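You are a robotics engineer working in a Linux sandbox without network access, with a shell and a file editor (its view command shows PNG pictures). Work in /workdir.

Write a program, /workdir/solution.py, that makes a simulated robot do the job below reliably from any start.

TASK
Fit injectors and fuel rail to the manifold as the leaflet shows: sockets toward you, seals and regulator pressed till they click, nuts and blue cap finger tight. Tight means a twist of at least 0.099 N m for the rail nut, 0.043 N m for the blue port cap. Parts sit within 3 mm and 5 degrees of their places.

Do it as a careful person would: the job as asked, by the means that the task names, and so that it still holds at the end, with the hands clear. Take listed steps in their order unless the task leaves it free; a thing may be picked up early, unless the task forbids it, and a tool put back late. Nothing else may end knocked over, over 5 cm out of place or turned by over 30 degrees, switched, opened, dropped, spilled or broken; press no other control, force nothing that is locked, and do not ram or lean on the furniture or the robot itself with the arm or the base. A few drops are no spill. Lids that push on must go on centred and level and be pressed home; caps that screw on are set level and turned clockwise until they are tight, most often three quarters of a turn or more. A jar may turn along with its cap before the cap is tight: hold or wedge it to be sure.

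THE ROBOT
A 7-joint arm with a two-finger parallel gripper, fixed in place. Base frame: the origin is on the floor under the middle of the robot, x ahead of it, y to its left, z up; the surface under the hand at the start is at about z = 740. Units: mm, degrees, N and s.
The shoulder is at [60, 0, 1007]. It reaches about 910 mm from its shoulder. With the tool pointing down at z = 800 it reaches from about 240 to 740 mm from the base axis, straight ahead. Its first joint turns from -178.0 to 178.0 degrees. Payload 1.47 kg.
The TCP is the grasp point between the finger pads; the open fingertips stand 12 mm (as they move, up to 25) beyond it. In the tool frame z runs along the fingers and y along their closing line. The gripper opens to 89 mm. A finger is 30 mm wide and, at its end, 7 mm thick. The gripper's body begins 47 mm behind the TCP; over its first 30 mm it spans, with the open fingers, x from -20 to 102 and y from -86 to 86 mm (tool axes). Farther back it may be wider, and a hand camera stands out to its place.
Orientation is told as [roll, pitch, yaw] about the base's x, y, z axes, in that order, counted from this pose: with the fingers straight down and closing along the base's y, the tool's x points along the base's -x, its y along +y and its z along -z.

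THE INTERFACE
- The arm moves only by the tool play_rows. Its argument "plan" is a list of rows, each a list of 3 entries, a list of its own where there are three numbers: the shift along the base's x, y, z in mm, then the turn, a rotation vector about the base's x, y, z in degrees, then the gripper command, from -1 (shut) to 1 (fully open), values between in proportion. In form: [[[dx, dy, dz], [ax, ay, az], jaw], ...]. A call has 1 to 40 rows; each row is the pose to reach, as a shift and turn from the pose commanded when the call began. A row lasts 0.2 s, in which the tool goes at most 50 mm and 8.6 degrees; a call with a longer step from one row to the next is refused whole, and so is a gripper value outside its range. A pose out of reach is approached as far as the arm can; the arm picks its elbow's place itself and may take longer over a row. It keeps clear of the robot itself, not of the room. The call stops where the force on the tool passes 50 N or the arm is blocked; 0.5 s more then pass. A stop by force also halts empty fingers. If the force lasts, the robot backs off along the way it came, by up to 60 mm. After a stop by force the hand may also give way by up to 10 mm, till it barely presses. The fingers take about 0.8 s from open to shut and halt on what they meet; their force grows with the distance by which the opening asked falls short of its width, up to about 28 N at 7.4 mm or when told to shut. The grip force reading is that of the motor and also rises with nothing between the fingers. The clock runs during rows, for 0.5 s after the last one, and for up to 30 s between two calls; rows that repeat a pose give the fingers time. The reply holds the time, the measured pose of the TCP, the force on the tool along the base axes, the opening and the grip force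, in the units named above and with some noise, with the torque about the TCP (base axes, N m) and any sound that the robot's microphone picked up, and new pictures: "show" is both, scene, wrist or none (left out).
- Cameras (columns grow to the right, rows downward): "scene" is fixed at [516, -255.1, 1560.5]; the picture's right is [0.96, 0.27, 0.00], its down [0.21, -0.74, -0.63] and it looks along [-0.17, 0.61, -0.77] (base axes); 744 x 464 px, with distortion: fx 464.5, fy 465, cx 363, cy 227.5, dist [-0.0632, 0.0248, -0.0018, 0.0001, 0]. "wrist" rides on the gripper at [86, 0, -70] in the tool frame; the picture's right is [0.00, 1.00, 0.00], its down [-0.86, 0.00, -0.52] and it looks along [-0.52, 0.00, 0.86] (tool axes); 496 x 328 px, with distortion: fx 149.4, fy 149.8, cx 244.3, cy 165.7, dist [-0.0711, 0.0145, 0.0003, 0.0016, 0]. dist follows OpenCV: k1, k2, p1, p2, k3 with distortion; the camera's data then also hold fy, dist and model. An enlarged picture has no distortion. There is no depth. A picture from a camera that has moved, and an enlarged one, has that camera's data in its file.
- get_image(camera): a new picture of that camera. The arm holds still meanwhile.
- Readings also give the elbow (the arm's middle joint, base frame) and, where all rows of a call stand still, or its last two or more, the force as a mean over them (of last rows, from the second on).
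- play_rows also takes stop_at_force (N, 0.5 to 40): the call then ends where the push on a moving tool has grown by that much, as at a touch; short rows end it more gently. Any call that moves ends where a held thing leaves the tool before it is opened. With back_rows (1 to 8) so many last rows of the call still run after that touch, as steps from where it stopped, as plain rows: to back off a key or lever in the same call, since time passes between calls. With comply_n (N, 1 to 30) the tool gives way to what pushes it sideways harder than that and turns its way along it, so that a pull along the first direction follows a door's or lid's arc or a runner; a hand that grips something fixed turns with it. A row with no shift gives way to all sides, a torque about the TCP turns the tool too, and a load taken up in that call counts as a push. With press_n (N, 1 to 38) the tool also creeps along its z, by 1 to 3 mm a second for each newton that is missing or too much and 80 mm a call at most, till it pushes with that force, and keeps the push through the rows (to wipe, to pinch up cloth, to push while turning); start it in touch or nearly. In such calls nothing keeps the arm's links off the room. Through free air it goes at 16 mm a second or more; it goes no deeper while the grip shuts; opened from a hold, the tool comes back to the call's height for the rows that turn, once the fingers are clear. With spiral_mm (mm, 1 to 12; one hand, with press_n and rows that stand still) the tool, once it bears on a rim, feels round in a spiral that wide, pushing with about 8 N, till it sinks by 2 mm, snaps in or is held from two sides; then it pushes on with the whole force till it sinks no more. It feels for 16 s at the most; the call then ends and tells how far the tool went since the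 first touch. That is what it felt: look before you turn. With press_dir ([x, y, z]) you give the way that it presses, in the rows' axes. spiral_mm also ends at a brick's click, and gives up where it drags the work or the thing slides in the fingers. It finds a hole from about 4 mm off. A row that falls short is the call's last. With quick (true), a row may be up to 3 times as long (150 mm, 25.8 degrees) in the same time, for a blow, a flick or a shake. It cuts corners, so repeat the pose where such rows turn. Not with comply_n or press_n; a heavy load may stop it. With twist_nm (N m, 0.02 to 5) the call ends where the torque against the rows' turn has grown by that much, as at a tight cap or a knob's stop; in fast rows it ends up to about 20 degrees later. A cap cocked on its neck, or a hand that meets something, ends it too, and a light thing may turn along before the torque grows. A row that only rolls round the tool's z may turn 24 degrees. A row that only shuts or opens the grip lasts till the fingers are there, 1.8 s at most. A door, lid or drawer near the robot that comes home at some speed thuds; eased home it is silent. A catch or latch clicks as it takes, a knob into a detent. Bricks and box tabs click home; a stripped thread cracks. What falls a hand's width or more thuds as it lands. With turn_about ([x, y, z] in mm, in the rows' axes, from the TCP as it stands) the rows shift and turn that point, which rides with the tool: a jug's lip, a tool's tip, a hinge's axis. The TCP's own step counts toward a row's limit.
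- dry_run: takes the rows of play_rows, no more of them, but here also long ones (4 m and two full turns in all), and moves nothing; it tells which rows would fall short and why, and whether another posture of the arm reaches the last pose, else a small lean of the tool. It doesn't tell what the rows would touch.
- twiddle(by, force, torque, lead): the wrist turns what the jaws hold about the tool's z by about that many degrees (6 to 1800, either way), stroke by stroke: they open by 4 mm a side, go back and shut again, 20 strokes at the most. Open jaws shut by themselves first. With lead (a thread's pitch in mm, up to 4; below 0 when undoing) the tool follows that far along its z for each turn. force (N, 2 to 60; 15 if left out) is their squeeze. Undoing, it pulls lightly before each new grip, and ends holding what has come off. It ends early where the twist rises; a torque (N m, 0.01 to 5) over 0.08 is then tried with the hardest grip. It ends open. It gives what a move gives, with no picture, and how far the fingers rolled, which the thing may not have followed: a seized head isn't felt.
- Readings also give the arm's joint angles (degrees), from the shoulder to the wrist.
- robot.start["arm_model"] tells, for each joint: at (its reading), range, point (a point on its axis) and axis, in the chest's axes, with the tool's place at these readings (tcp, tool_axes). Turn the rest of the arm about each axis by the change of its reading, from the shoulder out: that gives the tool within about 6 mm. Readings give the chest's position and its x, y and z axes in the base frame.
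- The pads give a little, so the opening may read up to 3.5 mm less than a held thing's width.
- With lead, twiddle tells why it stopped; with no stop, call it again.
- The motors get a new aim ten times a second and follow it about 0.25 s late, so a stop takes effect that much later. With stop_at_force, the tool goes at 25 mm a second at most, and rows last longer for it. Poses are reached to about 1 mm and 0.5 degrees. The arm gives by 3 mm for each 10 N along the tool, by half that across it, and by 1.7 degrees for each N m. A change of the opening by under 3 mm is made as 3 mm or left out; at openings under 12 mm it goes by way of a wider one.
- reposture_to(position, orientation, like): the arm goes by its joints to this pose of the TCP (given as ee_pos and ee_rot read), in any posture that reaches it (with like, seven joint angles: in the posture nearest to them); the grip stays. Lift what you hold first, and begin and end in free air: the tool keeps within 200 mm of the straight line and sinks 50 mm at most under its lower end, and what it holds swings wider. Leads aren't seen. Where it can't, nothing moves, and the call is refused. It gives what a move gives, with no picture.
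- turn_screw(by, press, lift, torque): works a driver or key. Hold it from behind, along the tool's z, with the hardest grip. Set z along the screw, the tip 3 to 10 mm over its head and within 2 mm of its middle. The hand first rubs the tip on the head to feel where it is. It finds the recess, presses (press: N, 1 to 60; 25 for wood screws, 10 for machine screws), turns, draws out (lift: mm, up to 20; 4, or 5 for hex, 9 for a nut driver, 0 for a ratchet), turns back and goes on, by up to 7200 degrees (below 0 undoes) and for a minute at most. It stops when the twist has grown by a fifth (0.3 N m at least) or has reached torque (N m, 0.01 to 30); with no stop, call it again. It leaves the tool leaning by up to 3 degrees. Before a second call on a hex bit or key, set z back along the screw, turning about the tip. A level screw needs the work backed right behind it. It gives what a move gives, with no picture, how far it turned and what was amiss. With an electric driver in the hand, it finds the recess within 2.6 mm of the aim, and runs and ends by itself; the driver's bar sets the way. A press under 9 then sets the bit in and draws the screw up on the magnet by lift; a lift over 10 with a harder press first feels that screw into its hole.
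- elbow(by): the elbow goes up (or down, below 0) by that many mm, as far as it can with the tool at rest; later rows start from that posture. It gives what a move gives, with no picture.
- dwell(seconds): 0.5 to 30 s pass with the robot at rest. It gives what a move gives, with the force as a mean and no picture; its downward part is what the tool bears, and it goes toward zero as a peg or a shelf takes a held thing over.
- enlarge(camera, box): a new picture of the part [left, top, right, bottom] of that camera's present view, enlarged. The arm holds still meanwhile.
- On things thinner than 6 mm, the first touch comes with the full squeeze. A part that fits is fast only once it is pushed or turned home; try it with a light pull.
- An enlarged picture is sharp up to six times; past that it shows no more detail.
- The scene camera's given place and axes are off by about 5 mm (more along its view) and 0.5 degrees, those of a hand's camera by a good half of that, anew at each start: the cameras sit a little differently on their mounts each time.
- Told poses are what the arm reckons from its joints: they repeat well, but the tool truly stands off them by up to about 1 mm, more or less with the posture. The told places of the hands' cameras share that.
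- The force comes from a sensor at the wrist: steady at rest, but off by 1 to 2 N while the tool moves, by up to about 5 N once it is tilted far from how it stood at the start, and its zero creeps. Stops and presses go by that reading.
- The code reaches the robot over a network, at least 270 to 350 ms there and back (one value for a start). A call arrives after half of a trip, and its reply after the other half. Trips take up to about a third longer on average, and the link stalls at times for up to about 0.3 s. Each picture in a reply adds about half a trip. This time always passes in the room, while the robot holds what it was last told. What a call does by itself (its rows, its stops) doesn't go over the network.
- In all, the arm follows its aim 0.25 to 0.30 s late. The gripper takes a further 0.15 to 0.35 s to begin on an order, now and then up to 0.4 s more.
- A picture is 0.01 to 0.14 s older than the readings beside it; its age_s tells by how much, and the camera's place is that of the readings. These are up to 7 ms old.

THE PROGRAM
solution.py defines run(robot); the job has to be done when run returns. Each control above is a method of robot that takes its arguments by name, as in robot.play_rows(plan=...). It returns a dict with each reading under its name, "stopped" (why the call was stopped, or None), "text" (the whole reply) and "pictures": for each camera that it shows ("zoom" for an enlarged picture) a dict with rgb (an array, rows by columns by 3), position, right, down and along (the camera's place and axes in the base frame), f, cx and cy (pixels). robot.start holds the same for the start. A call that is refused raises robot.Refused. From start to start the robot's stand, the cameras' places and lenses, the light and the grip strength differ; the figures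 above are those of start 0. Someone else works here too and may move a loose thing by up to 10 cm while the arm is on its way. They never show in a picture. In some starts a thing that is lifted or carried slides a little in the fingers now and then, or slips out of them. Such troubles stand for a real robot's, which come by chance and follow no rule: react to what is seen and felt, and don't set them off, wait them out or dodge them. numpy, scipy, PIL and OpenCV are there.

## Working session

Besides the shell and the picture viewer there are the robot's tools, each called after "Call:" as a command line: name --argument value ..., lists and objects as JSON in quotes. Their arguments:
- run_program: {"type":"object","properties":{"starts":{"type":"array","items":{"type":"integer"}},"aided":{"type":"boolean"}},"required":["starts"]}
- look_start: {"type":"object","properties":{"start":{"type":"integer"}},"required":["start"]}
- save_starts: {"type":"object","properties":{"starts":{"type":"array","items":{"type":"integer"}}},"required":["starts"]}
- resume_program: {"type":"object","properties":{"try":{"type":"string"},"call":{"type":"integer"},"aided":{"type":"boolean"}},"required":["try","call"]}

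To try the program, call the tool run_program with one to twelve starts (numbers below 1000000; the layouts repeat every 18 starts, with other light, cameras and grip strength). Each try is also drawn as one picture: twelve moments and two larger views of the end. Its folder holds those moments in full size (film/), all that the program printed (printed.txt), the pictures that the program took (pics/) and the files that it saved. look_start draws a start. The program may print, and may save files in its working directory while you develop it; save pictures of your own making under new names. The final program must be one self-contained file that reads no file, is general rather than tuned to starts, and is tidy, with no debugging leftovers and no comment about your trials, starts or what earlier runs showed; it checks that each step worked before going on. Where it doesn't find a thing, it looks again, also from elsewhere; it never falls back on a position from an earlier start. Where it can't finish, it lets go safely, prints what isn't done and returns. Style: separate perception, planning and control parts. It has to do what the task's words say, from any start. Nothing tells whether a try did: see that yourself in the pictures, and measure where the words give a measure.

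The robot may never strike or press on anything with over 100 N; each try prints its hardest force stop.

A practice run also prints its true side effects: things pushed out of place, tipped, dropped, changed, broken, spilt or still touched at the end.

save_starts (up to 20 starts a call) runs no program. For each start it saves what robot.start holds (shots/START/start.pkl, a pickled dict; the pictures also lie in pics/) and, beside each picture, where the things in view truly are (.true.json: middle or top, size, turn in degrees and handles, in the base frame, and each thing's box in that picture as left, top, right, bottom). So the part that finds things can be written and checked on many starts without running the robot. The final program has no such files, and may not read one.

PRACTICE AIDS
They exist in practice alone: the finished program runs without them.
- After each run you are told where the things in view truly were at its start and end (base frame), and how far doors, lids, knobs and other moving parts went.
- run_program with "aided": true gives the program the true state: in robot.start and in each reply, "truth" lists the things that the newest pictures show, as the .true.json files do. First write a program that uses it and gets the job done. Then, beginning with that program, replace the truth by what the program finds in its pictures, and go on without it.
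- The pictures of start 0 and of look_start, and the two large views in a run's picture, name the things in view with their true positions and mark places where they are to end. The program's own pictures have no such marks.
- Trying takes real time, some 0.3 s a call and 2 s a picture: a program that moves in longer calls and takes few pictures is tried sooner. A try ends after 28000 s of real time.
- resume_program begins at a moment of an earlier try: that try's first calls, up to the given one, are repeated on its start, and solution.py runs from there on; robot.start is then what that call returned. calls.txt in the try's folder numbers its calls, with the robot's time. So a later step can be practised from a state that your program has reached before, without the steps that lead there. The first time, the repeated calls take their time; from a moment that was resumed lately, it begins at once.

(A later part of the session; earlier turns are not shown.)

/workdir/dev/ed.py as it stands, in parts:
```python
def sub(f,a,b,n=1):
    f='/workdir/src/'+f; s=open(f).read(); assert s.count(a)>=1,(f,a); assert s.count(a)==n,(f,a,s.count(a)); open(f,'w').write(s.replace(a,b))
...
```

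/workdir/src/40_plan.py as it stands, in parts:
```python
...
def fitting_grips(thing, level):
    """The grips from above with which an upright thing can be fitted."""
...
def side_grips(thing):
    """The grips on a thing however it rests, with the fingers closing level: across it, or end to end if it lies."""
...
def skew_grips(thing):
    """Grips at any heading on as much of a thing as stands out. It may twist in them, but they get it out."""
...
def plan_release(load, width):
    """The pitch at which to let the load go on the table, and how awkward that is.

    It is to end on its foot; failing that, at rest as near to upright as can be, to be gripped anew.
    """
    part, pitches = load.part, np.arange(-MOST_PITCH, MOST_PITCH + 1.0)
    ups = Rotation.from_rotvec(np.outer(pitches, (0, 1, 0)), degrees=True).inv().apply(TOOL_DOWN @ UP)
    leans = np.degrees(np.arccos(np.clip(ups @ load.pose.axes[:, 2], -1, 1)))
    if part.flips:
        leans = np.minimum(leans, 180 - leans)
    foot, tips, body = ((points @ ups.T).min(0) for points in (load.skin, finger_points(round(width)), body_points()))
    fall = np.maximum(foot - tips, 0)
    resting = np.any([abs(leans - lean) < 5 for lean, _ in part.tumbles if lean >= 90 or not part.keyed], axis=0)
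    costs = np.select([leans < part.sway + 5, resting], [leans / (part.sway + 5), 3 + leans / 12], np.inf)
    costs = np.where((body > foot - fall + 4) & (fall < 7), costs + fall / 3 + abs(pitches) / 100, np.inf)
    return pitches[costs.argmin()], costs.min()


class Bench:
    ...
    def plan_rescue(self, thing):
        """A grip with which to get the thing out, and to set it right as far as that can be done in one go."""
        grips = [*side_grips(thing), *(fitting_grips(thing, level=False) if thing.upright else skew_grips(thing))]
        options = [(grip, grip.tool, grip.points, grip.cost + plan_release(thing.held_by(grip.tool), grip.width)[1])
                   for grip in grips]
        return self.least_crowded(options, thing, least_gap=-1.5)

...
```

```bash
cd /workdir; cat dev/build.sh dev/hook.py dev/drop.py dev/x7.py dev/t16.py dev/ed.py dev/story.py
```

```text
#!/bin/bash
cd /workdir; if [ "$1" = final ]; then cat src/*.py > solution.py; else cat src/*.py dev/hook.py "$@" > solution.py; fi; python -m py_compile solution.py


# ---------------------------------------------------------------- DEV HOOK
import pickle as _pk, time as _time, traceback as _tb, functools as _ft
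np.set_printoptions(suppress=True,precision=2,linewidth=200)
_LOG=[]; _CTX=dict(call=0,t=0,stack=[])
def _pack(pic):
    pic['id']=sum(1 for l in _LOG if l['k']=='pic')
    d={k:v for k,v in pic.items() if k!='rgb'}; d['png']=cv2.imencode('.png',pic['rgb'])[1].tobytes()
    _LOG.append(dict(k='pic',pic=d,call=_CTX['call'],stack=list(_CTX['stack']),reading=_CTX.get('reading')))
_TR=open('trace.txt','w')
def _say(*a): print(f"[{_CTX['call']} {_CTX['t']:.0f}s]"+' '*len(_CTX['stack']),*a,file=_TR,flush=True)
class _Spy:
    def __init__(s,robot):
        s._r=robot; s.Refused=robot.Refused; s.start=robot.start
        _LOG.append(dict(k='call',name='start',kw={},reply={k:v for k,v in robot.start.items() if k!='pictures'},call=0,stack=[]))
        for p in robot.start.get('pictures',{}).values(): _pack(p)
    def __getattr__(s,name):
        def call(**kw):
            r=getattr(s._r,name)(**kw); _CTX['call']+=1; _CTX['t']=r.get('time',_CTX['t'])
            rep={k:v for k,v in r.items() if k!='pictures'}; B=getattr(_CTX.get('job'),'bench',None)
            if B: rep['K']=(B.manifold.place,B.manifold.axes)
            if 'ee_pos' in r: _CTX['reading']={k:v for k,v in rep.items() if k not in('text','truth')}
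            _LOG.append(dict(k='call',name=name,kw=kw,reply=rep,call=_CTX['call'],stack=list(_CTX['stack'])))
            for p in (r.get('pictures') or {}).values(): _pack(p)
            heard=[l for l in r['text'].split('\n') if l.startswith('heard')]
            if heard or (r.get('stopped') and 'as much as was asked' not in r['stopped']): _say('!!',name,heard,(r.get('stopped') or '')[:150])
            return r
        return call
_vinit=View.__init__
def _v(self,picture,*a):
    _vinit(self,picture,*a); self.id=picture.get('id')
View.__init__=_v
def _name(shape):
    for k,v in globals().items():
        if v is shape: return k
        if getattr(v,'shape',None) is shape: return k+'.shape'
    return '?'
_refine=refine
def refine(views,shape,pose,*a,**kw):
    s=_refine(views,shape,pose,*a,**kw)
    _LOG.append(dict(k='fit',id=[v.id for v in views],cam=[(v.camera.place,v.camera.axes) for v in views],shape=_name(shape),pose=(s.pose.place,s.pose.axes),support=s.support,call=_CTX['call'],stack=list(_CTX['stack'])))
    return s
def _short(x):
    J=_CTX.get('job'); K=getattr(getattr(J,'bench',None),'manifold',None)
    if isinstance(x,Pose):
        p=K.inverse()@x if K is not None and np.linalg.norm(x.place)>400 else x
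        return f"P{p.place}h{p.heading:.1f}l{p.lean:.1f}"
    if isinstance(x,Sighting): return f"S({_short(x.pose)},{x.support:.2f},#{x.view.id})"
    if isinstance(x,Grip): return f'G(p{np.degrees(np.arcsin(x.tool.axes[2,0])):.0f},w{x.width:.0f}/{x.opening:.0f})'
    if isinstance(x,Thing): return x.part.name[:3]+_short(x.pose)
    if hasattr(x,'name'): return str(x.name)+(_short(x.pose) if hasattr(x,'pose') and isinstance(x.pose,Pose) else '')
    if isinstance(x,(list,tuple)): return '('+','.join(_short(y) for y in x[:16])+')'
    if isinstance(x,(float,np.floating)): return f'{x:.2f}'
    if isinstance(x,(int,str,bool,type(None),np.bool_)): return str(x)
    if isinstance(x,np.ndarray) and x.size<7: return str(x)
    return type(x).__name__
def _more(J,n):
    if n=='survey': return ' '.join(t.part.name[:3]+str((J.bench.manifold.inverse()@t.middle).round().astype(int)).replace('  ',' ')+(f'l{t.pose.lean:.0f}' if t.pose.lean>1 else '') for t in J.bench.loose)
    if n in('still_holds','grasp') and J.load: return f"{_short(J.load)} w{J.arm.opening} f{J.arm.reading['grip_force']} J{np.round(J.arm.reading['joint angles']).astype(int)}"
    if n in('measure_slot',): return ''
    return ''
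def _trace(cls,quiet=()):
    for n,f in list(vars(cls).items()):
        if callable(f) and not isinstance(f,staticmethod) and not n.startswith('__') and n not in quiet:
            def wrap(n=n,f=f):
                def g(self,*a,**kw):
                    if cls.__name__=='Fitter': _CTX['job']=self
                    _CTX['stack'].append(n)
                    try: r=f(self,*a,**kw)
                    except Exception as e:
                        _CTX['stack'].pop(); _say(n,_short(a),'RAISED',type(e).__name__,str(e)[:100]); raise
                    _CTX['stack'].pop(); _say(n,_short(a),'->',_short(r),_more(self,n)); return r
                return g
            setattr(cls,n,wrap())
_trace(Fitter,quiet=('overviews','lift','facing_kit','travel','look_twice','withdraw','let_go','retry','place','fit','work'))
_run=run
def run(robot):
    t0=_time.time()
    try: _run(_Spy(robot))
    finally:
        _say('real',round(_time.time()-t0),'s'); _pk.dump(_LOG,open('log.pkl','wb'))

# ---------------------------------------------------------------- DEV: letting go on purpose
import random as _rnd
_rng=_rnd.Random()
def _seed(robot): _rng.seed(repr(robot.start['pictures']['scene']['rgb'][::40,::40].sum()))
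def _drop_on(self,goals,distance):
    arm=self.arm; poses=arm._path([g for g in goals for _ in range(2)],36.0)[:36]
    run=np.cumsum(np.linalg.norm(np.diff([arm.aim.place]+[p.place for p in poses],axis=0),axis=1))
    k=min(int(np.searchsorted(run,distance*run[-1])),len(poses)-1); poses=poses[:k+3]
    poses=[p for p in poses if np.linalg.norm(turn_between(arm.aim.axes,p.axes))<155]
    jaw=lambda w:2*w/FULL_OPENING-1
    rows=[[(p.place-arm.aim.place).tolist(),turn_between(arm.aim.axes,p.axes).tolist(),jaw(arm.asked_opening if i<k else self.load.part.width+8)] for i,p in enumerate(poses)]
    rows+=[rows[-1][:2]+[jaw(self.load.part.width+8)]]*3
    arm._call(arm.robot.play_rows,plan=rows); arm.aim=arm.told
    arm._play([arm.aim]*5)
    _say('DROPPED',self.load.part.name,_short(poses[min(k,len(poses)-1)]))
    raise Mishap('a move was stopped: dev drop')
_travel=Fitter.travel
Fitter.drop_chance=lambda self:0
def _travel_drop(self,goal):
    if self.load and not getattr(self.load,'carried',0):
        self.load.carried=1
        if _rng.random()<self.drop_chance(): _drop_on(self,self.bench.route(self.arm.goal,goal,self.points),_rng.uniform(.15,1))
    _travel(self,goal)
Fitter.travel=_travel_drop

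# DEV: full job with deliberate drops
_DROPS=Counter()
def _chance(self):
    if 'set_in' not in _CTX['stack']: return 0
    slot=self.undone[0]
    if _DROPS[slot]: return 0
    _DROPS[slot]+=1
    return {SEAL:.25,INJECTOR:.25,SPACER:.4,RAIL:.15,NUT:.5,REGULATOR:.7,CAP:.7}[slot.part]
Fitter.drop_chance=_chance
_run7=run
def run(robot):
    _seed(robot); _run7(robot)
# rescue planning for random resting poses: t16.py part count [seed]
exec(open('/workdir/dev/t12.py').read().split("if __name__")[0])
ORDER=[SEAL,INJECTOR,SPACER,RAIL,NUT,REGULATOR,CAP]; part=[p for p in ORDER if sys.argv[1] in p.name][0]; rng=np.random.default_rng(int(sys.argv[3]) if len(sys.argv)>3 else 0)
KS=[Pose.of(411,271,754,rz=-61),Pose.of(447,-134,754,rz=-106),Pose.of(511,371,754,rz=-61),Pose.of(411,371,754,rz=-61),Pose.of(511,271,754,rz=-61)]
i=ORDER.index(part); n=0; pit=lambda t:np.degrees(np.arcsin(t.axes[2,0]))
while n<int(sys.argv[2]):
    k=rng.integers(len(KS)); K=KS[k]; B=Bench(K); B.loose=[t for t in tray(K) if ORDER.index(t.part)>i]
    B.fitted={s:Thing(s.part,K@Pose(s.home),s) for s in SLOTS if ORDER.index(s.part)<i}
    x=rng.uniform(150,245)*(-1 if i<2 else 1); y=rng.uniform(-70,110); r=part.reposes[rng.integers(len(part.reposes))]
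    th=Thing(part,K@Pose.of(x,y,0,rz=rng.uniform(0,360))@r.pose)
    if gaps_between(B.blocks(fixtures=[b for b in FIXTURES if b not in GROUND]),th.skin).min()<0: continue
    n+=1; B.loose.append(th); msg=f"K{k} {(K.inverse()@th.middle).round().astype(int)} l{th.pose.lean:.0f}"; t=time.time()
    try:
        for _ in range(4):
            g=B.plan_grip(th,part in(NUT,CAP))
            if g: msg+=f' => GRIP st{stretch(g.tool):.0f}'; break
            g=required(B.plan_rescue(th),'grip'); load=th.held_by(g.tool); gap=gaps_between(B.blocks(without=th),g.tool@g.points).min()
            B.loose.remove(th); rest=B.plan_parking(load,g.width); rel=rest@load.pose.inverse(); B.loose.append(th)
            msg+=f" | {'SKEW ' if g.cost>=5 else ''}p{pit(g.tool):.0f} w{g.width:.0f}/{g.opening:.0f} g{gap:.1f} st{stretch(g.tool):.0f}>p{pit(rel):.0f} st{stretch(rel):.0f} l{rest.lean:.0f} at{(K.inverse()@Thing(th.part,rest).middle).round().astype(int)[0]}"
            l=min(rest.lean,180-rest.lean) if th.part.flips else rest.lean
            th.pose=rest if l>part.sway+5 else Pose.of(*rest.place[:2],K.place[2],rz=rest.heading)
            th.pose=th.pose.raised(K.place[2]-14-th.skin[:,2].min())
    except Mishap as e: msg+=' FAIL '+str(e)
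    print(msg,'%.0fs'%(time.time()-t),flush=True)
def sub(f,a,b,n=1):
    f='/workdir/src/'+f; s=open(f).read(); assert s.count(a)>=1,(f,a); assert s.count(a)==n,(f,a,s.count(a)); open(f,'w').write(s.replace(a,b))
def between(f,a,b,new):
    f='/workdir/src/'+f; s=open(f).read(); assert s.count(a)==1,(f,a,s.count(a)); i=s.index(a); j=s.index(b,i) if b else len(s); open(f,'w').write(s[:i]+new+s[j:])
# story.py RUN [from [to]] : the trace without the routine, with the truth of things out of their usual places
exec(open('/workdir/dev/L.py').read())
R=Run(sys.argv[1]); a=int(sys.argv[2]) if len(sys.argv)>2 else 0; b=int(sys.argv[3]) if len(sys.argv)>3 else 10**6
USUAL=np.array([(-269,-49+50*i,36) for i in range(4)]+[(-264,-55+50*i,36) for i in range(4)]+[(-207,-49+50*i,6) for i in range(4)]+[(207,-49,5),(207,1,5),(205,50,15),(205,100,15),(258,-15,7),(262,75,26),(0,-78,23)]
  +[(x,0,64) for x in SEAT_XS]+[(x,-6,88) for x in SEAT_XS]+[(x,26,121) for x in STUD_XS]+[(x,26,146) for x in STUD_XS]+[(-13,13,132),(0,13,132),(136,0,166),(-136,0,153)])
K=Pose(*[c['reply']['K'] for c in R.calls if 'K' in c['reply']][40])
def odd(call):
    seen={}
    for c in R.calls[max(call-9,0):call+1]:
        for x in c['reply'].get('truth') or []:
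            if any(w in x['name'] for w in('manifold','board','leaflet','rag','bag')): continue
            p=K.inverse()@x['centre']
            if np.linalg.norm(USUAL-p,axis=1).min()>(16 if 'red' in x['name'] else 5) or x.get('tilt',0)>3: seen[(x['name'].split()[-1][:3],*(p/5).round())]=f"{x['name'].split()[-1][:3]}({p[0]:.0f},{p[1]:.0f},{p[2]:.0f})t{x.get('tilt')}y{wrapped(x['yaw']-K.heading):.0f}"
    return ' '.join(seen.values())
last=None
for l in open(f'/workdir/runs/{sys.argv[1]}/trace.txt'):
    m=re.match(r'\[(\d+) (\d+)s\] *(.*)',l.strip()); call=int(m[1]); s=m[3]
    if not a<=call<=b: continue
    if re.match(r'patch_views|measure_slot.*->|empty_hand.*->|set_in|pick_up|track_down.*->|inspect.*->|note_loss|press_home.*->|still_holds \(\) -> True|rescue.*->|calibrate|find_manifold|set_up',s) or 'dev drop' in s or "thud" in s or "snap" in s: continue
    if s.startswith('survey'):
        odds=[t for t in re.findall(r'\w+\[[^\]]*\](?:l\d+)?',s.split('None')[-1]) if 'l' in t.split(']')[1] or np.linalg.norm(USUAL[:,:2]-np.array(re.findall(r'-?\d+',t)[:2],float),axis=1).min()>7 and not t.startswith('rai[ 0 -9')]
        s='survey '+' '.join(odds)+'  TRUE '+odd(call)
    s=re.sub(r'(\d)\.\d+',r'\1',s); s=re.sub(r'\s+',' ',s).replace(',ndarray','').replace('RAISED Mishap','!').replace('P[ ','[').replace('P[','[').replace('.','').replace(' ]',']')
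    s=re.sub(r' J\[.*','',s)
    if s.startswith('put_down'): s+=' TRUE '+odd(call+6)
    print(call,s[:200])
dev/src_v4 = run 024 (normal, unaided, starts 28-35, with hook)
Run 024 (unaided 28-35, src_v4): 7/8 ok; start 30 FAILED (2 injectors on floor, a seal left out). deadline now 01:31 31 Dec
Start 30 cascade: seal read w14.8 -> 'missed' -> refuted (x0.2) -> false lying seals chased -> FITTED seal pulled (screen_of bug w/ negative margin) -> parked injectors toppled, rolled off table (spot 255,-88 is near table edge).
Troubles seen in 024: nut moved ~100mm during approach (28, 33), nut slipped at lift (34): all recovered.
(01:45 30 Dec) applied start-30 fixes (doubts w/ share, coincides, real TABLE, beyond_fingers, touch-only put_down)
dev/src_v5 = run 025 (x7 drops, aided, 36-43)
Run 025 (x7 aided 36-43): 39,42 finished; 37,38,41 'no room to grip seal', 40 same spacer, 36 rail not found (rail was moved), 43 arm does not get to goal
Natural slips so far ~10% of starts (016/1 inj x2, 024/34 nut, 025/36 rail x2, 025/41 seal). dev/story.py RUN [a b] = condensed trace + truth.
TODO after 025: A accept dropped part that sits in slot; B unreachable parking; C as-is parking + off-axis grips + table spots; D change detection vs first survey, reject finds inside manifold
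```

```bash
cd /workdir; cat dev/t12.py | head -40; cat > /tmp/e.py <<'E'
import sys; sys.path.insert(0,'/workdir/dev')
from ed import *
sub('40_plan.py','''(fall < 7), costs + fall / 3 + abs(pitches) / 100, np.inf)''','''(fall < 16), costs + fall / 3 + abs(pitches) / 100, np.inf)''')
sub('40_plan.py','''        grips = [*side_grips(thing), *(fitting_grips(thing, level=False) if thing.upright else skew_grips(thing))]
''','''        grips = [*side_grips(thing), *skew_grips(thing), *(fitting_grips(thing, level=False) if thing.upright else [])]
''')
E
python /tmp/e.py; dev/build.sh final; timeout 500 python dev/t16.py nut 14 1
```

```text
# plan the whole normal job in every layout
exec(open('/workdir/dev/man.py').read())
def tray(K):
    T=[(INJECTOR,-264,-49+50*i,2) for i in range(4)]+[(SEAL,-207,-49+50*i,0) for i in range(4)]+[(NUT,207,-49,0),(NUT,207,1,0),(SPACER,205,50,0),(SPACER,205,100,0),(CAP,258,-15,0),(REGULATOR,262,75,2),(RAIL,0,-90.7,0)]
    return [Thing(p,K@Pose.of(x,y,z)) for p,x,y,z in T]
if __name__=='__main__':
  seen=[]
  for n in range(18):
    S=pickle.load(open(f'/workdir/shots/{n}/start.pkl','rb'))
    import json
    T=[json.load(open(f)) for f in glob.glob(f'/workdir/shots/{n}/**/*scene*.true.json',recursive=True)][0]
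    T=T if isinstance(T,list) else T.get('things',T)
    t=[x for x in T if 'red' in x['name']][0]
    K=Pose.of(*t['centre'][:2],754,0,0,t['yaw'])@Pose.of(0,78.8,0)
    if any(np.linalg.norm(K.place-k.place)<3 for k in seen): continue
    seen.append(K); B=Bench(K); B.loose=tray(K); msg=f'{n} {K.place.round()} {K.heading:.0f}:'; t0=time.time()
    for slot in SLOTS:
        th=B.choose(slot.part); g=B.plan_grip(th,isinstance(slot.fastening,Thread))
        if not g: msg+=f' [{slot.name} NO GRIP]'; B.loose.remove(th); B.fitted[slot]=Thing(slot.part,K@Pose(slot.home),slot); continue
        load=th.held_by(g.tool); B.loose.remove(th)
        gap=gaps_between(B.blocks(fixtures=[b for b in FIXTURES if b not in GROUND]),g.tool@hand_points(g.opening)).min()
        try:
            rest=B.plan_setting((K@Pose(slot.home)).raised(slot.rest),load,g.opening); tool=rest@load.pose.inverse()
            gap2=gaps_between(B.blocks(),tool@hand_points(g.opening)).min()
            B.fitted[slot]=Thing(slot.part,rest,slot)
            msg+=f' {slot.name[:3]} p{np.degrees(np.arcsin(g.tool.axes[2,0])):.0f} h{wrapped(g.tool.heading-K.heading):.0f}>{wrapped(tool.heading-K.heading):.0f} g{gap:.0f}/{gap2:.0f}{"" if in_reach(tool) else " FAR"};'
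            if isinstance(slot.fastening,Snap): B.plan_press(B.fitted[slot],slot.fastening)
        except Mishap as e: msg+=f' [{e}]'
    print(msg,'%.0fs'%(time.time()-t0),flush=True)
K2 [240 -44   7] l90 | p0 w14/26 g3.1 st471>p60 st437 l30 at-240 => GRIP st448 2s
K1 [190  79   6] l0 | p0 w14/26 g2.2 st457>p0 st375 l0 at-360 => GRIP st375 14s
K4 [225 -15   6] l0 => GRIP st475 0s
K4 [188 -33   6] l0 => GRIP st446 0s
K0 [177  17   6] l180 | p-20 w14/19 g0.8 st367>p-16 st530 l176 at-360 | p-30 w14/26 g0.8 st598>p60 st380 l86 at-360 | p0 w14/26 g4.3 st469>p60 st382 l26 at-360 => GRIP st461 34s
K3 [219  27   6] l180 | p0 w14/26 g2.3 st443>p-4 st503 l176 at-320 | p0 w14/26 g2.9 st484>p-1 st488 l175 at-320 | p0 w14/26 g3.0 st484>p-0 st484 l175 at-320 | p0 w14/26 g3.0 st484>p-0 st484 l175 at-320 38s
K3 [242  23   6] l0 => GRIP st442 0s
K2 [224  40   7] l90 | p0 w14/19 g2.2 st547>p60 st437 l30 at-240 => GRIP st448 2s
K2 [200  13   6] l0 => GRIP st519 0s
K2 [231  37   7] l90 | p-10 w14/26 g3.3 st585>p45 st426 l35 at-240 => GRIP st448 1s
K1 [198  22   6] l180 | p0 w14/26 g2.4 st413>p-5 st408 l175 at-360 | p0 w14/26 g3.0 st375>p0 st375 l175 at-360 | p0 w14/26 g3.0 st375>p-0 st375 l175 at-360 | p0 w14/26 g3.0 st375>p-0 st375 l175 at-360 43s
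K0 [228  53   6] l0 | p0 w14/26 g1.6 st436>p0 st453 l0 at-360 => GRIP st463 12s
K4 [226 -36   6] l0 => GRIP st457 0s
K1 [232  88   6] l180 | SKEW p0 w14/20 g0.7 st480>p-4 st384 l176 at-360 | p0 w14/26 g2.9 st375>p-1 st380 l175 at-360 | p0 w14/26 g3.0 st375>p-0 st375 l175 at-360 | p0 w14/26 g3.0 st375>p-0 st375 l175 at-360 50s
```

```bash
cd /workdir; cat > /tmp/e.py <<'E'
import sys; sys.path.insert(0,'/workdir/dev')
from ed import *
sub('40_plan.py','''3 + leans / 12]''','''2 + (leans / 30) ** 2]''')
E
python /tmp/e.py; dev/build.sh final; (timeout 560 python dev/t16.py nut 14 1 > /tmp/a.txt &  timeout 560 python dev/t16.py seal 12 3 > /tmp/b.txt; wait); cat /tmp/a.txt | grep -v "l0 =>"; cat /tmp/b.txt | grep -v "l0 =>"
```

```text
K2 [240 -44   7] l90 | p0 w14/26 g3.1 st471>p60 st437 l30 at-240 => GRIP st448 4s
K1 [190  79   6] l0 | p0 w14/26 g2.2 st457>p0 st375 l0 at-360 => GRIP st375 19s
K0 [177  17   6] l180 | p60 w14/26 g-0.4 st369>p-35 st609 l85 at-360 | p0 w14/26 g4.4 st455>p60 st382 l25 at-360 => GRIP st461 17s
K3 [219  27   6] l180 | p60 w14/26 g-0.4 st344>p-35 st581 l85 at-320 | p0 w14/26 g4.4 st479>p60 st419 l25 at-320 => GRIP st482 18s
K2 [224  40   7] l90 | p0 w14/19 g2.2 st547>p60 st437 l30 at-240 => GRIP st448 10s
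K2 [231  37   7] l90 | p-10 w14/26 g3.3 st585>p45 st426 l35 at-240 => GRIP st448 3s
K1 [198  22   6] l180 | p60 w14/26 g-0.4 st351>p-35 st549 l85 at-360 | p20 w14/26 g2.9 st300>p-31 st531 l34 at-360 => GRIP st378 16s
K0 [228  53   6] l0 | p0 w14/26 g1.6 st436>p0 st453 l0 at-360 => GRIP st463 17s
K1 [232  88   6] l180 | SKEW p0 w14/20 g0.7 st480>p-4 st384 l176 at-360 | p-30 w14/26 g0.8 st479>p60 st406 l92 at-360 | p0 w14/26 g4.2 st377>p60 st402 l32 at-360 => GRIP st375 36s
K2 [-206   63   11] l90 | p10 w22/34 g5.4 st604>p-38 st580 l42 at-240 => GRIP st451 4s
K0 [-206   15    6] l180 | p-30 w22/34 g-0.1 st543>p60 st380 l90 at-360 | p-10 w22/34 g5.4 st493>p38 st387 l42 at-360 => GRIP st460 18s
K1 [-212   53    6] l180 | p0 w22/34 g3.0 st424>p-4 st394 l176 at-360 | p60 w22/34 g0.9 st403>p-35 st549 l85 at-360 | p0 w22/34 g8.5 st366>p-41 st560 l44 at-360 => GRIP st379 30s
K4 [-222   88   11] l90 | p0 w22/34 g6.5 st587>p60 st474 l30 at-360 => GRIP st485 4s
K2 [-187   16    6] l180 | p0 w22/34 g3.0 st584>p-5 st471 l175 at-240 | p60 w22/34 g1.1 st437>p-35 st576 l85 at-240 | p10 w22/34 g5.9 st423>p-37 st618 l38 at-240 => GRIP st452 36s
K1 [-178   87    6] l180 | p0 w22/34 g3.0 st450>p-5 st408 l175 at-360 | p60 w22/34 g1.1 st403>p-35 st549 l85 at-360 | p0 w22/34 g8.5 st366>p-41 st560 l44 at-360 => GRIP st379 30s
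K2 [-188   40   11] l90 | p0 w22/34 g1.3 st599>p45 st426 l45 at-240 => GRIP st447 4s
```

```bash
cd /workdir; cp -r src dev/src_v6; dev/build.sh dev/drop.py dev/x7.py
```

```text
(no output)
```

Call:
run_program --starts '[44,45,46,47,48,49,50,51]' --aided true

```text
start 44: the program ran to its end; ended at 1706 s after 553 calls; force stops 0; side effects: none; picture: runs/027_start44/film.png
truly, at the start (base frame, mm): yellow injector middle [466.0, 136.0, 790.0], turned -106.0 degrees; yellow injector middle [514.0, 122.0, 790.0], turned -106.0 degrees; yellow injector middle [562.0, 108.0, 790.0], turned -106.0 degrees; yellow injector middle [610.0, 94.0, 790.0], turned -106.0 degrees; rail spacer middle [438.0, -344.0, 769.0], turned -106.0 degrees; rail spacer middle [486.0, -358.0, 769.0], turned -106.0 degrees; red fuel rail middle [371.0, -112.0, 777.0], turned -106.0 degrees; black injector seal middle [456.0, 79.0, 760.0], turned -106.0 degrees; black injector seal middle [504.0, 65.0, 760.0], turned -106.0 degrees; black injector seal middle [552.0, 51.0, 760.0], turned -106.0 degrees; black injector seal middle [601.0, 38.0, 760.0], turned -106.0 degrees; rail nut middle [342.0, -319.0, 759.0], turned -106.0 degrees; rail nut middle [390.0, -332.0, 759.0], turned -106.0 degrees; pressure regulator middle [447.0, -406.0, 780.0], turned -106.0 degrees; blue port cap middle [361.0, -377.0, 761.0], turned -106.0 degrees; inlet manifold middle [476.0, -142.0, 830.0], turned -106.0 degrees
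truly, at the end (base frame, mm): yellow injector middle [466.0, 136.0, 790.0], turned -106.0 degrees; yellow injector middle [514.0, 122.0, 790.0], turned -106.0 degrees; yellow injector middle [562.0, 108.0, 790.0], turned -106.0 degrees; yellow injector middle [610.0, 94.0, 790.0], turned -106.0 degrees; rail spacer middle [438.0, -344.0, 769.0], turned -106.0 degrees; rail spacer middle [486.0, -358.0, 769.0], turned -106.0 degrees; red fuel rail middle [371.0, -112.0, 777.0], turned -106.0 degrees; black injector seal middle [482.0, -13.0, 818.0], turned 164.0 degrees; black injector seal middle [459.0, -93.0, 818.0], turned 179.0 degrees; black injector seal middle [436.0, -174.0, 818.0], turned 159.0 degrees; black injector seal middle [540.0, -59.0, 819.0], turned -162.0 degrees; rail nut middle [342.0, -319.0, 759.0], turned -106.0 degrees; rail nut middle [390.0, -332.0, 759.0], turned -106.0 degrees; pressure regulator middle [447.0, -406.0, 780.0], turned -106.0 degrees; blue port cap middle [361.0, -377.0, 761.0], turned -106.0 degrees; inlet manifold middle [476.0, -142.0, 830.0], turned -106.0 degrees
Stopped, because the seal is not where it was seen.
Not done: seal 4, injector 1, injector 2, injector 3, injector 4, spacer 1, spacer 2, rail, nut 1, nut 2, regulator, blue cap

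start 45: the program ran to its end; ended at 2099 s after 790 calls; force stops 0; side effects: none; picture: runs/027_start45/film.png
truly, at the start (base frame, mm): yellow injector middle [333.0, 475.0, 790.0], turned -61.0 degrees; yellow injector middle [377.0, 499.0, 790.0], turned -61.0 degrees; yellow injector middle [421.0, 524.0, 790.0], turned -61.0 degrees; yellow injector middle [465.0, 548.0, 790.0], turned -61.0 degrees; rail spacer middle [653.0, 116.0, 769.0], turned -61.0 degrees; rail spacer middle [697.0, 140.0, 769.0], turned -61.0 degrees; red fuel rail middle [442.0, 233.0, 777.0], turned -61.0 degrees; black injector seal middle [367.0, 429.0, 760.0], turned -61.0 degrees; black injector seal middle [411.0, 453.0, 760.0], turned -61.0 degrees; black injector seal middle [454.0, 477.0, 760.0], turned -61.0 degrees; black injector seal middle [498.0, 501.0, 760.0], turned -61.0 degrees; rail nut middle [567.0, 66.0, 759.0], turned -61.0 degrees; rail nut middle [611.0, 90.0, 759.0], turned -61.0 degrees; pressure regulator middle [703.0, 78.0, 780.0], turned -61.0 degrees; blue port cap middle [622.0, 38.0, 761.0], turned -61.0 degrees; inlet manifold middle [537.0, 286.0, 830.0], turned -61.0 degrees
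truly, at the end (base frame, mm): yellow injector middle [444.0, 379.0, 842.0], turned -61.0 degrees; yellow injector middle [485.0, 305.0, 842.0], turned -61.0 degrees; yellow injector middle [525.0, 232.0, 842.0], turned -61.0 degrees; yellow injector middle [566.0, 158.0, 842.0], turned -60.0 degrees; rail spacer middle [509.0, 338.0, 811.0], turned 46.0 degrees; rail spacer middle [494.0, 358.0, 875.0], turned 59.0 degrees; red fuel rail middle [442.0, 233.0, 777.0], turned -61.0 degrees; black injector seal middle [450.0, 382.0, 818.0], turned -46.0 degrees; black injector seal middle [491.0, 308.0, 818.0], turned -136.0 degrees; black injector seal middle [531.0, 235.0, 818.0], turned -166.0 degrees; black injector seal middle [572.0, 161.0, 818.0], turned 119.0 degrees; rail nut middle [567.0, 66.0, 759.0], turned -61.0 degrees; rail nut middle [611.0, 90.0, 759.0], turned -61.0 degrees; pressure regulator middle [703.0, 78.0, 780.0], turned -61.0 degrees; blue port cap middle [622.0, 38.0, 761.0], turned -61.0 degrees; inlet manifold middle [537.0, 286.0, 830.0], turned -61.0 degrees
Stopped, because the fingers missed the spacer.
Not done: spacer 2, rail, nut 1, nut 2, regulator, blue cap

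start 46: the program ran to its end; ended at 2084 s after 792 calls; force stops 0; side effects: none; picture: runs/027_start46/film.png
truly, at the start (base frame, mm): yellow injector middle [333.0, 525.0, 790.0], turned -61.0 degrees; yellow injector middle [377.0, 549.0, 790.0], turned -61.0 degrees; yellow injector middle [421.0, 574.0, 790.0], turned -61.0 degrees; yellow injector middle [465.0, 598.0, 790.0], turned -61.0 degrees; rail spacer middle [654.0, 166.0, 769.0], turned -61.0 degrees; rail spacer middle [697.0, 190.0, 769.0], turned -61.0 degrees; red fuel rail middle [442.0, 283.0, 777.0], turned -61.0 degrees; black injector seal middle [367.0, 479.0, 760.0], turned -61.0 degrees; black injector seal middle [411.0, 503.0, 760.0], turned -61.0 degrees; black injector seal middle [454.0, 527.0, 760.0], turned -61.0 degrees; black injector seal middle [498.0, 551.0, 760.0], turned -61.0 degrees; rail nut middle [567.0, 116.0, 759.0], turned -61.0 degrees; rail nut middle [611.0, 140.0, 759.0], turned -61.0 degrees; pressure regulator middle [703.0, 128.0, 780.0], turned -61.0 degrees; blue port cap middle [622.0, 88.0, 761.0], turned -61.0 degrees; inlet manifold middle [537.0, 336.0, 830.0], turned -61.0 degrees
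truly, at the end (base frame, mm): yellow injector middle [444.0, 429.0, 842.0], turned -61.0 degrees; yellow injector middle [485.0, 355.0, 842.0], turned -61.0 degrees; yellow injector middle [526.0, 282.0, 842.0], turned -61.0 degrees; yellow injector middle [566.0, 208.0, 842.0], turned -61.0 degrees; rail spacer middle [494.0, 408.0, 875.0], turned 59.0 degrees; rail spacer middle [574.0, 261.0, 875.0], turned -1.0 degrees; red fuel rail middle [522.0, 328.0, 886.0], turned -61.0 degrees; black injector seal middle [450.0, 432.0, 818.0], turned -151.0 degrees; black injector seal middle [491.0, 359.0, 818.0], turned -136.0 degrees; black injector seal middle [531.0, 285.0, 818.0], turned -15.0 degrees; black injector seal middle [572.0, 211.0, 818.0], turned -122.0 degrees; rail nut middle [575.0, 261.0, 900.0], turned 100.0 degrees; rail nut middle [493.0, 408.0, 900.0], turned 5.0 degrees; pressure regulator middle [853.0, 324.0, 758.0], turned -55.0 degrees; blue port cap middle [622.0, 88.0, 761.0], turned -61.0 degrees; inlet manifold middle [538.0, 336.0, 830.0], turned -61.0 degrees
Stopped, because a place is out of reach.
Not done: regulator, blue cap

start 47: the program ran to its end; ended at 2779 s after 896 calls; force stops 0; side effects: none; picture: runs/027_start47/film.png
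truly, at the start (base frame, mm): yellow injector middle [283.0, 475.0, 790.0], turned -61.0 degrees; yellow injector middle [327.0, 499.0, 790.0], turned -61.0 degrees; yellow injector middle [371.0, 524.0, 790.0], turned -61.0 degrees; yellow injector middle [415.0, 548.0, 790.0], turned -61.0 degrees; rail spacer middle [603.0, 116.0, 769.0], turned -61.0 degrees; rail spacer middle [647.0, 140.0, 769.0], turned -61.0 degrees; red fuel rail middle [392.0, 233.0, 777.0], turned -61.0 degrees; black injector seal middle [317.0, 429.0, 760.0], turned -61.0 degrees; black injector seal middle [361.0, 453.0, 760.0], turned -61.0 degrees; black injector seal middle [404.0, 477.0, 760.0], turned -61.0 degrees; black injector seal middle [448.0, 501.0, 760.0], turned -61.0 degrees; rail nut middle [517.0, 66.0, 759.0], turned -61.0 degrees; rail nut middle [561.0, 90.0, 759.0], turned -61.0 degrees; pressure regulator middle [653.0, 78.0, 780.0], turned -61.0 degrees; blue port cap middle [572.0, 38.0, 761.0], turned -61.0 degrees; inlet manifold middle [487.0, 286.0, 830.0], turned -61.0 degrees
truly, at the end (base frame, mm): yellow injector middle [395.0, 379.0, 842.0], turned -61.0 degrees; yellow injector middle [435.0, 305.0, 842.0], turned -61.0 degrees; yellow injector middle [475.0, 232.0, 842.0], turned -61.0 degrees; yellow injector middle [516.0, 158.0, 842.0], turned -61.0 degrees; rail spacer middle [444.0, 358.0, 875.0], turned -76.0 degrees; rail spacer middle [524.0, 211.0, 875.0], turned -1.0 degrees; red fuel rail middle [390.0, 226.0, 780.0], turned -66.0 degrees; black injector seal middle [400.0, 382.0, 818.0], turned -46.0 degrees; black injector seal middle [441.0, 308.0, 818.0], turned -139.0 degrees; black injector seal middle [481.0, 235.0,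 818.0], turned 50.0 degrees; black injector seal middle [522.0, 161.0, 818.0], turned -125.0 degrees; rail nut middle [517.0, 66.0, 759.0], turned -61.0 degrees; rail nut middle [561.0, 90.0, 759.0], turned -61.0 degrees; pressure regulator middle [653.0, 78.0, 780.0], turned -61.0 degrees; blue port cap middle [572.0, 38.0, 761.0], turned -61.0 degrees; inlet manifold middle [487.0, 286.0, 830.0], turned -61.0 degrees
Stopped, because no rail is found.
Not done: rail, nut 1, nut 2, regulator, blue cap

start 48: the program ran to its end; ended at 2000 s after 671 calls; force stops 0; side effects: none; picture: runs/027_start48/film.png
truly, at the start (base frame, mm): yellow injector middle [234.0, 575.0, 790.0], turned -61.0 degrees; yellow injector middle [277.0, 599.0, 790.0], turned -61.0 degrees; yellow injector middle [321.0, 624.0, 790.0], turned -61.0 degrees; yellow injector middle [365.0, 648.0, 790.0], turned -61.0 degrees; rail spacer middle [554.0, 216.0, 769.0], turned -61.0 degrees; rail spacer middle [597.0, 240.0, 769.0], turned -61.0 degrees; red fuel rail middle [342.0, 333.0, 777.0], turned -61.0 degrees; black injector seal middle [267.0, 529.0, 760.0], turned -61.0 degrees; black injector seal middle [311.0, 553.0, 760.0], turned -61.0 degrees; black injector seal middle [354.0, 577.0, 760.0], turned -61.0 degrees; black injector seal middle [398.0, 601.0, 760.0], turned -61.0 degrees; rail nut middle [467.0, 166.0, 759.0], turned -61.0 degrees; rail nut middle [511.0, 190.0, 759.0], turned -61.0 degrees; pressure regulator middle [603.0, 178.0, 780.0], turned -61.0 degrees; blue port cap middle [522.0, 138.0, 761.0], turned -61.0 degrees
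truly, at the end (base frame, mm): yellow injector middle [344.0, 479.0, 842.0], turned -61.0 degrees; yellow injector middle [385.0, 405.0, 842.0], turned -61.0 degrees; yellow injector middle [425.0, 332.0, 842.0], turned -61.0 degrees; yellow injector middle [466.0, 258.0, 842.0], turned -62.0 degrees; rail spacer middle [393.0, 458.0, 875.0], turned 59.0 degrees; rail spacer middle [475.0, 311.0, 875.0], turned 59.0 degrees; red fuel rail middle [422.0, 378.0, 886.0], turned -61.0 degrees; black injector seal middle [472.0, 261.0, 818.0], turned -135.0 degrees; rail nut middle [393.0, 458.0, 900.0], turned 23.0 degrees; rail nut middle [483.0, 294.0, 799.0], turned -121.0 degrees; pressure regulator middle [603.0, 178.0, 780.0], turned -61.0 degrees; blue port cap middle [522.0, 138.0, 761.0], turned -61.0 degrees; inlet manifold middle [437.0, 386.0, 830.0], turned -61.0 degrees; fuel rail kit board middle [415.0, 374.0, 756.0], turned -61.0 degrees; fuel rail leaflet middle [644.0, 604.0, 873.0], turned -45.0 degrees
Stopped, because the fingers missed the nut.
Not done: nut 2, regulator, blue cap

start 49: the program ran to its end; ended at 1670 s after 616 calls; force stops 0; side effects: none; picture: runs/027_start49/film.png
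truly, at the start (base frame, mm): yellow injector middle [333.0, 575.0, 790.0], turned -61.0 degrees; yellow injector middle [377.0, 599.0, 790.0], turned -61.0 degrees; yellow injector middle [421.0, 624.0, 790.0], turned -61.0 degrees; yellow injector middle [465.0, 648.0, 790.0], turned -61.0 degrees; rail spacer middle [653.0, 216.0, 769.0], turned -61.0 degrees; rail spacer middle [697.0, 240.0, 769.0], turned -61.0 degrees; red fuel rail middle [441.0, 333.0, 777.0], turned -61.0 degrees; black injector seal middle [367.0, 529.0, 760.0], turned -61.0 degrees; black injector seal middle [411.0, 553.0, 760.0], turned -61.0 degrees; black injector seal middle [454.0, 577.0, 760.0], turned -61.0 degrees; black injector seal middle [498.0, 601.0, 760.0], turned -61.0 degrees; rail nut middle [567.0, 166.0, 759.0], turned -61.0 degrees; rail nut middle [611.0, 190.0, 759.0], turned -61.0 degrees; pressure regulator middle [703.0, 178.0, 780.0], turned -61.0 degrees; blue port cap middle [622.0, 138.0, 761.0], turned -61.0 degrees; inlet manifold middle [537.0, 386.0, 830.0], turned -61.0 degrees
truly, at the end (base frame, mm): yellow injector middle [444.0, 479.0, 842.0], turned -61.0 degrees; yellow injector middle [485.0, 405.0, 842.0], turned -61.0 degrees; yellow injector middle [525.0, 332.0, 842.0], turned -61.0 degrees; yellow injector middle [566.0, 259.0, 842.0], turned -61.0 degrees; rail spacer middle [493.0, 458.0, 875.0], turned 59.0 degrees; rail spacer middle [575.0, 311.0, 875.0], turned -56.0 degrees; red fuel rail middle [522.0, 377.0, 886.0], turned -61.0 degrees; black injector seal middle [450.0, 482.0, 818.0], turned -46.0 degrees; black injector seal middle [491.0, 409.0, 818.0], turned -136.0 degrees; black injector seal middle [531.0, 335.0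, 818.0], turned -166.0 degrees; black injector seal middle [572.0, 262.0, 818.0], turned -108.0 degrees; rail nut middle [238.0, 495.0, 745.0], turned -151.0 degrees; rail nut middle [611.0, 190.0, 759.0], turned -61.0 degrees; pressure regulator middle [703.0, 179.0, 780.0], turned -61.0 degrees; blue port cap middle [622.0, 139.0, 761.0], turned -61.0 degrees; inlet manifold middle [537.0, 386.0, 830.0], turned -61.0 degrees
Stopped, because the arm does not get to its goal.
Not done: nut 1, nut 2, regulator, blue cap

start 50: the program ran to its end; ended at 3168 s after 1036 calls; force stops 0; side effects: none; picture: runs/027_start50/film.png
truly, at the start (base frame, mm): yellow injector middle [283.0, 475.0, 790.0], turned -61.0 degrees; yellow injector middle [327.0, 499.0, 790.0], turned -61.0 degrees; yellow injector middle [371.0, 524.0, 790.0], turned -61.0 degrees; yellow injector middle [415.0, 548.0, 790.0], turned -61.0 degrees; rail spacer middle [603.0, 116.0, 769.0], turned -61.0 degrees; rail spacer middle [647.0, 140.0, 769.0], turned -61.0 degrees; red fuel rail middle [392.0, 233.0, 777.0], turned -61.0 degrees; black injector seal middle [317.0, 429.0, 760.0], turned -61.0 degrees; black injector seal middle [361.0, 453.0, 760.0], turned -61.0 degrees; black injector seal middle [404.0, 477.0, 760.0], turned -61.0 degrees; black injector seal middle [448.0, 501.0, 760.0], turned -61.0 degrees; rail nut middle [517.0, 66.0, 759.0], turned -61.0 degrees; rail nut middle [561.0, 90.0, 759.0], turned -61.0 degrees; pressure regulator middle [653.0, 78.0, 780.0], turned -61.0 degrees; blue port cap middle [572.0, 38.0, 761.0], turned -61.0 degrees; inlet manifold middle [487.0, 286.0, 830.0], turned -61.0 degrees
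truly, at the end (base frame, mm): yellow injector middle [394.0, 379.0, 842.0], turned -60.0 degrees; yellow injector middle [435.0, 305.0, 842.0], turned -61.0 degrees; yellow injector middle [475.0, 232.0, 842.0], turned -61.0 degrees; yellow injector middle [516.0, 158.0, 842.0], turned -61.0 degrees; rail spacer middle [443.0, 358.0, 875.0], turned 59.0 degrees; rail spacer middle [524.0, 211.0, 875.0], turned 132.0 degrees; red fuel rail middle [471.0, 277.0, 886.0], turned -61.0 degrees; black injector seal middle [400.0, 382.0, 818.0], turned -47.0 degrees; black injector seal middle [441.0, 308.0, 818.0], turned -136.0 degrees; black injector seal middle [522.0, 161.0, 818.0], turned -166.0 degrees; black injector seal middle [481.0, 235.0, 818.0], turned -166.0 degrees; rail nut middle [509.0, 106.0, 759.0], turned -61.0 degrees; rail nut middle [561.0, 90.0, 759.0], turned -61.0 degrees; pressure regulator middle [653.0, 78.0, 780.0], turned -61.0 degrees; blue port cap middle [572.0, 38.0, 761.0], turned -61.0 degrees; inlet manifold middle [487.0, 286.0, 830.0], turned -61.0 degrees
Stopped, because the fingers met something over the nut.
Not done: nut 1, nut 2, regulator, blue cap

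start 51: the program ran to its end; ended at 3167 s after 1002 calls; force stops 0; side effects: none; picture: runs/027_start51/film.png
truly, at the start (base frame, mm): yellow injector middle [234.0, 575.0, 790.0], turned -61.0 degrees; yellow injector middle [277.0, 599.0, 790.0], turned -61.0 degrees; yellow injector middle [321.0, 624.0, 790.0], turned -61.0 degrees; yellow injector middle [365.0, 648.0, 790.0], turned -61.0 degrees; rail spacer middle [554.0, 216.0, 769.0], turned -61.0 degrees; rail spacer middle [597.0, 240.0, 769.0], turned -61.0 degrees; red fuel rail middle [342.0, 333.0, 777.0], turned -61.0 degrees; black injector seal middle [267.0, 529.0, 760.0], turned -61.0 degrees; black injector seal middle [311.0, 553.0, 760.0], turned -61.0 degrees; black injector seal middle [354.0, 577.0, 760.0], turned -61.0 degrees; black injector seal middle [398.0, 601.0, 760.0], turned -61.0 degrees; rail nut middle [467.0, 166.0, 759.0], turned -61.0 degrees; rail nut middle [511.0, 190.0, 759.0], turned -61.0 degrees; pressure regulator middle [603.0, 178.0, 780.0], turned -61.0 degrees; blue port cap middle [522.0, 138.0, 761.0], turned -61.0 degrees; inlet manifold middle [437.0, 386.0, 830.0], turned -61.0 degrees
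truly, at the end (base frame, mm): yellow injector middle [344.0, 479.0, 842.0], turned -61.0 degrees; yellow injector middle [385.0, 405.0, 842.0], turned -61.0 degrees; yellow injector middle [466.0, 258.0, 842.0], turned -61.0 degrees; yellow injector middle [425.0, 332.0, 842.0], turned -61.0 degrees; rail spacer middle [393.0, 459.0, 875.0], turned 59.0 degrees; rail spacer middle [475.0, 311.0, 875.0], turned 104.0 degrees; red fuel rail middle [422.0, 378.0, 886.0], turned -61.0 degrees; black injector seal middle [391.0, 409.0, 818.0], turned 90.0 degrees; black injector seal middle [350.0, 482.0, 818.0], turned -61.0 degrees; black injector seal middle [431.0, 335.0, 818.0], turned -165.0 degrees; black injector seal middle [472.0, 261.0, 818.0], turned -136.0 degrees; rail nut middle [412.0, 379.0, 900.0], turned 5.0 degrees; rail nut middle [511.0, 190.0, 759.0], turned -61.0 degrees; pressure regulator middle [603.0, 178.0, 780.0], turned -61.0 degrees; blue port cap middle [522.0, 138.0, 761.0], turned -61.0 degrees; inlet manifold middle [437.0, 386.0, 830.0], turned -61.0 degrees
Stopped, because the hand has no room to grip the nut.
Not done: nut 1, nut 2, regulator, blue cap
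```

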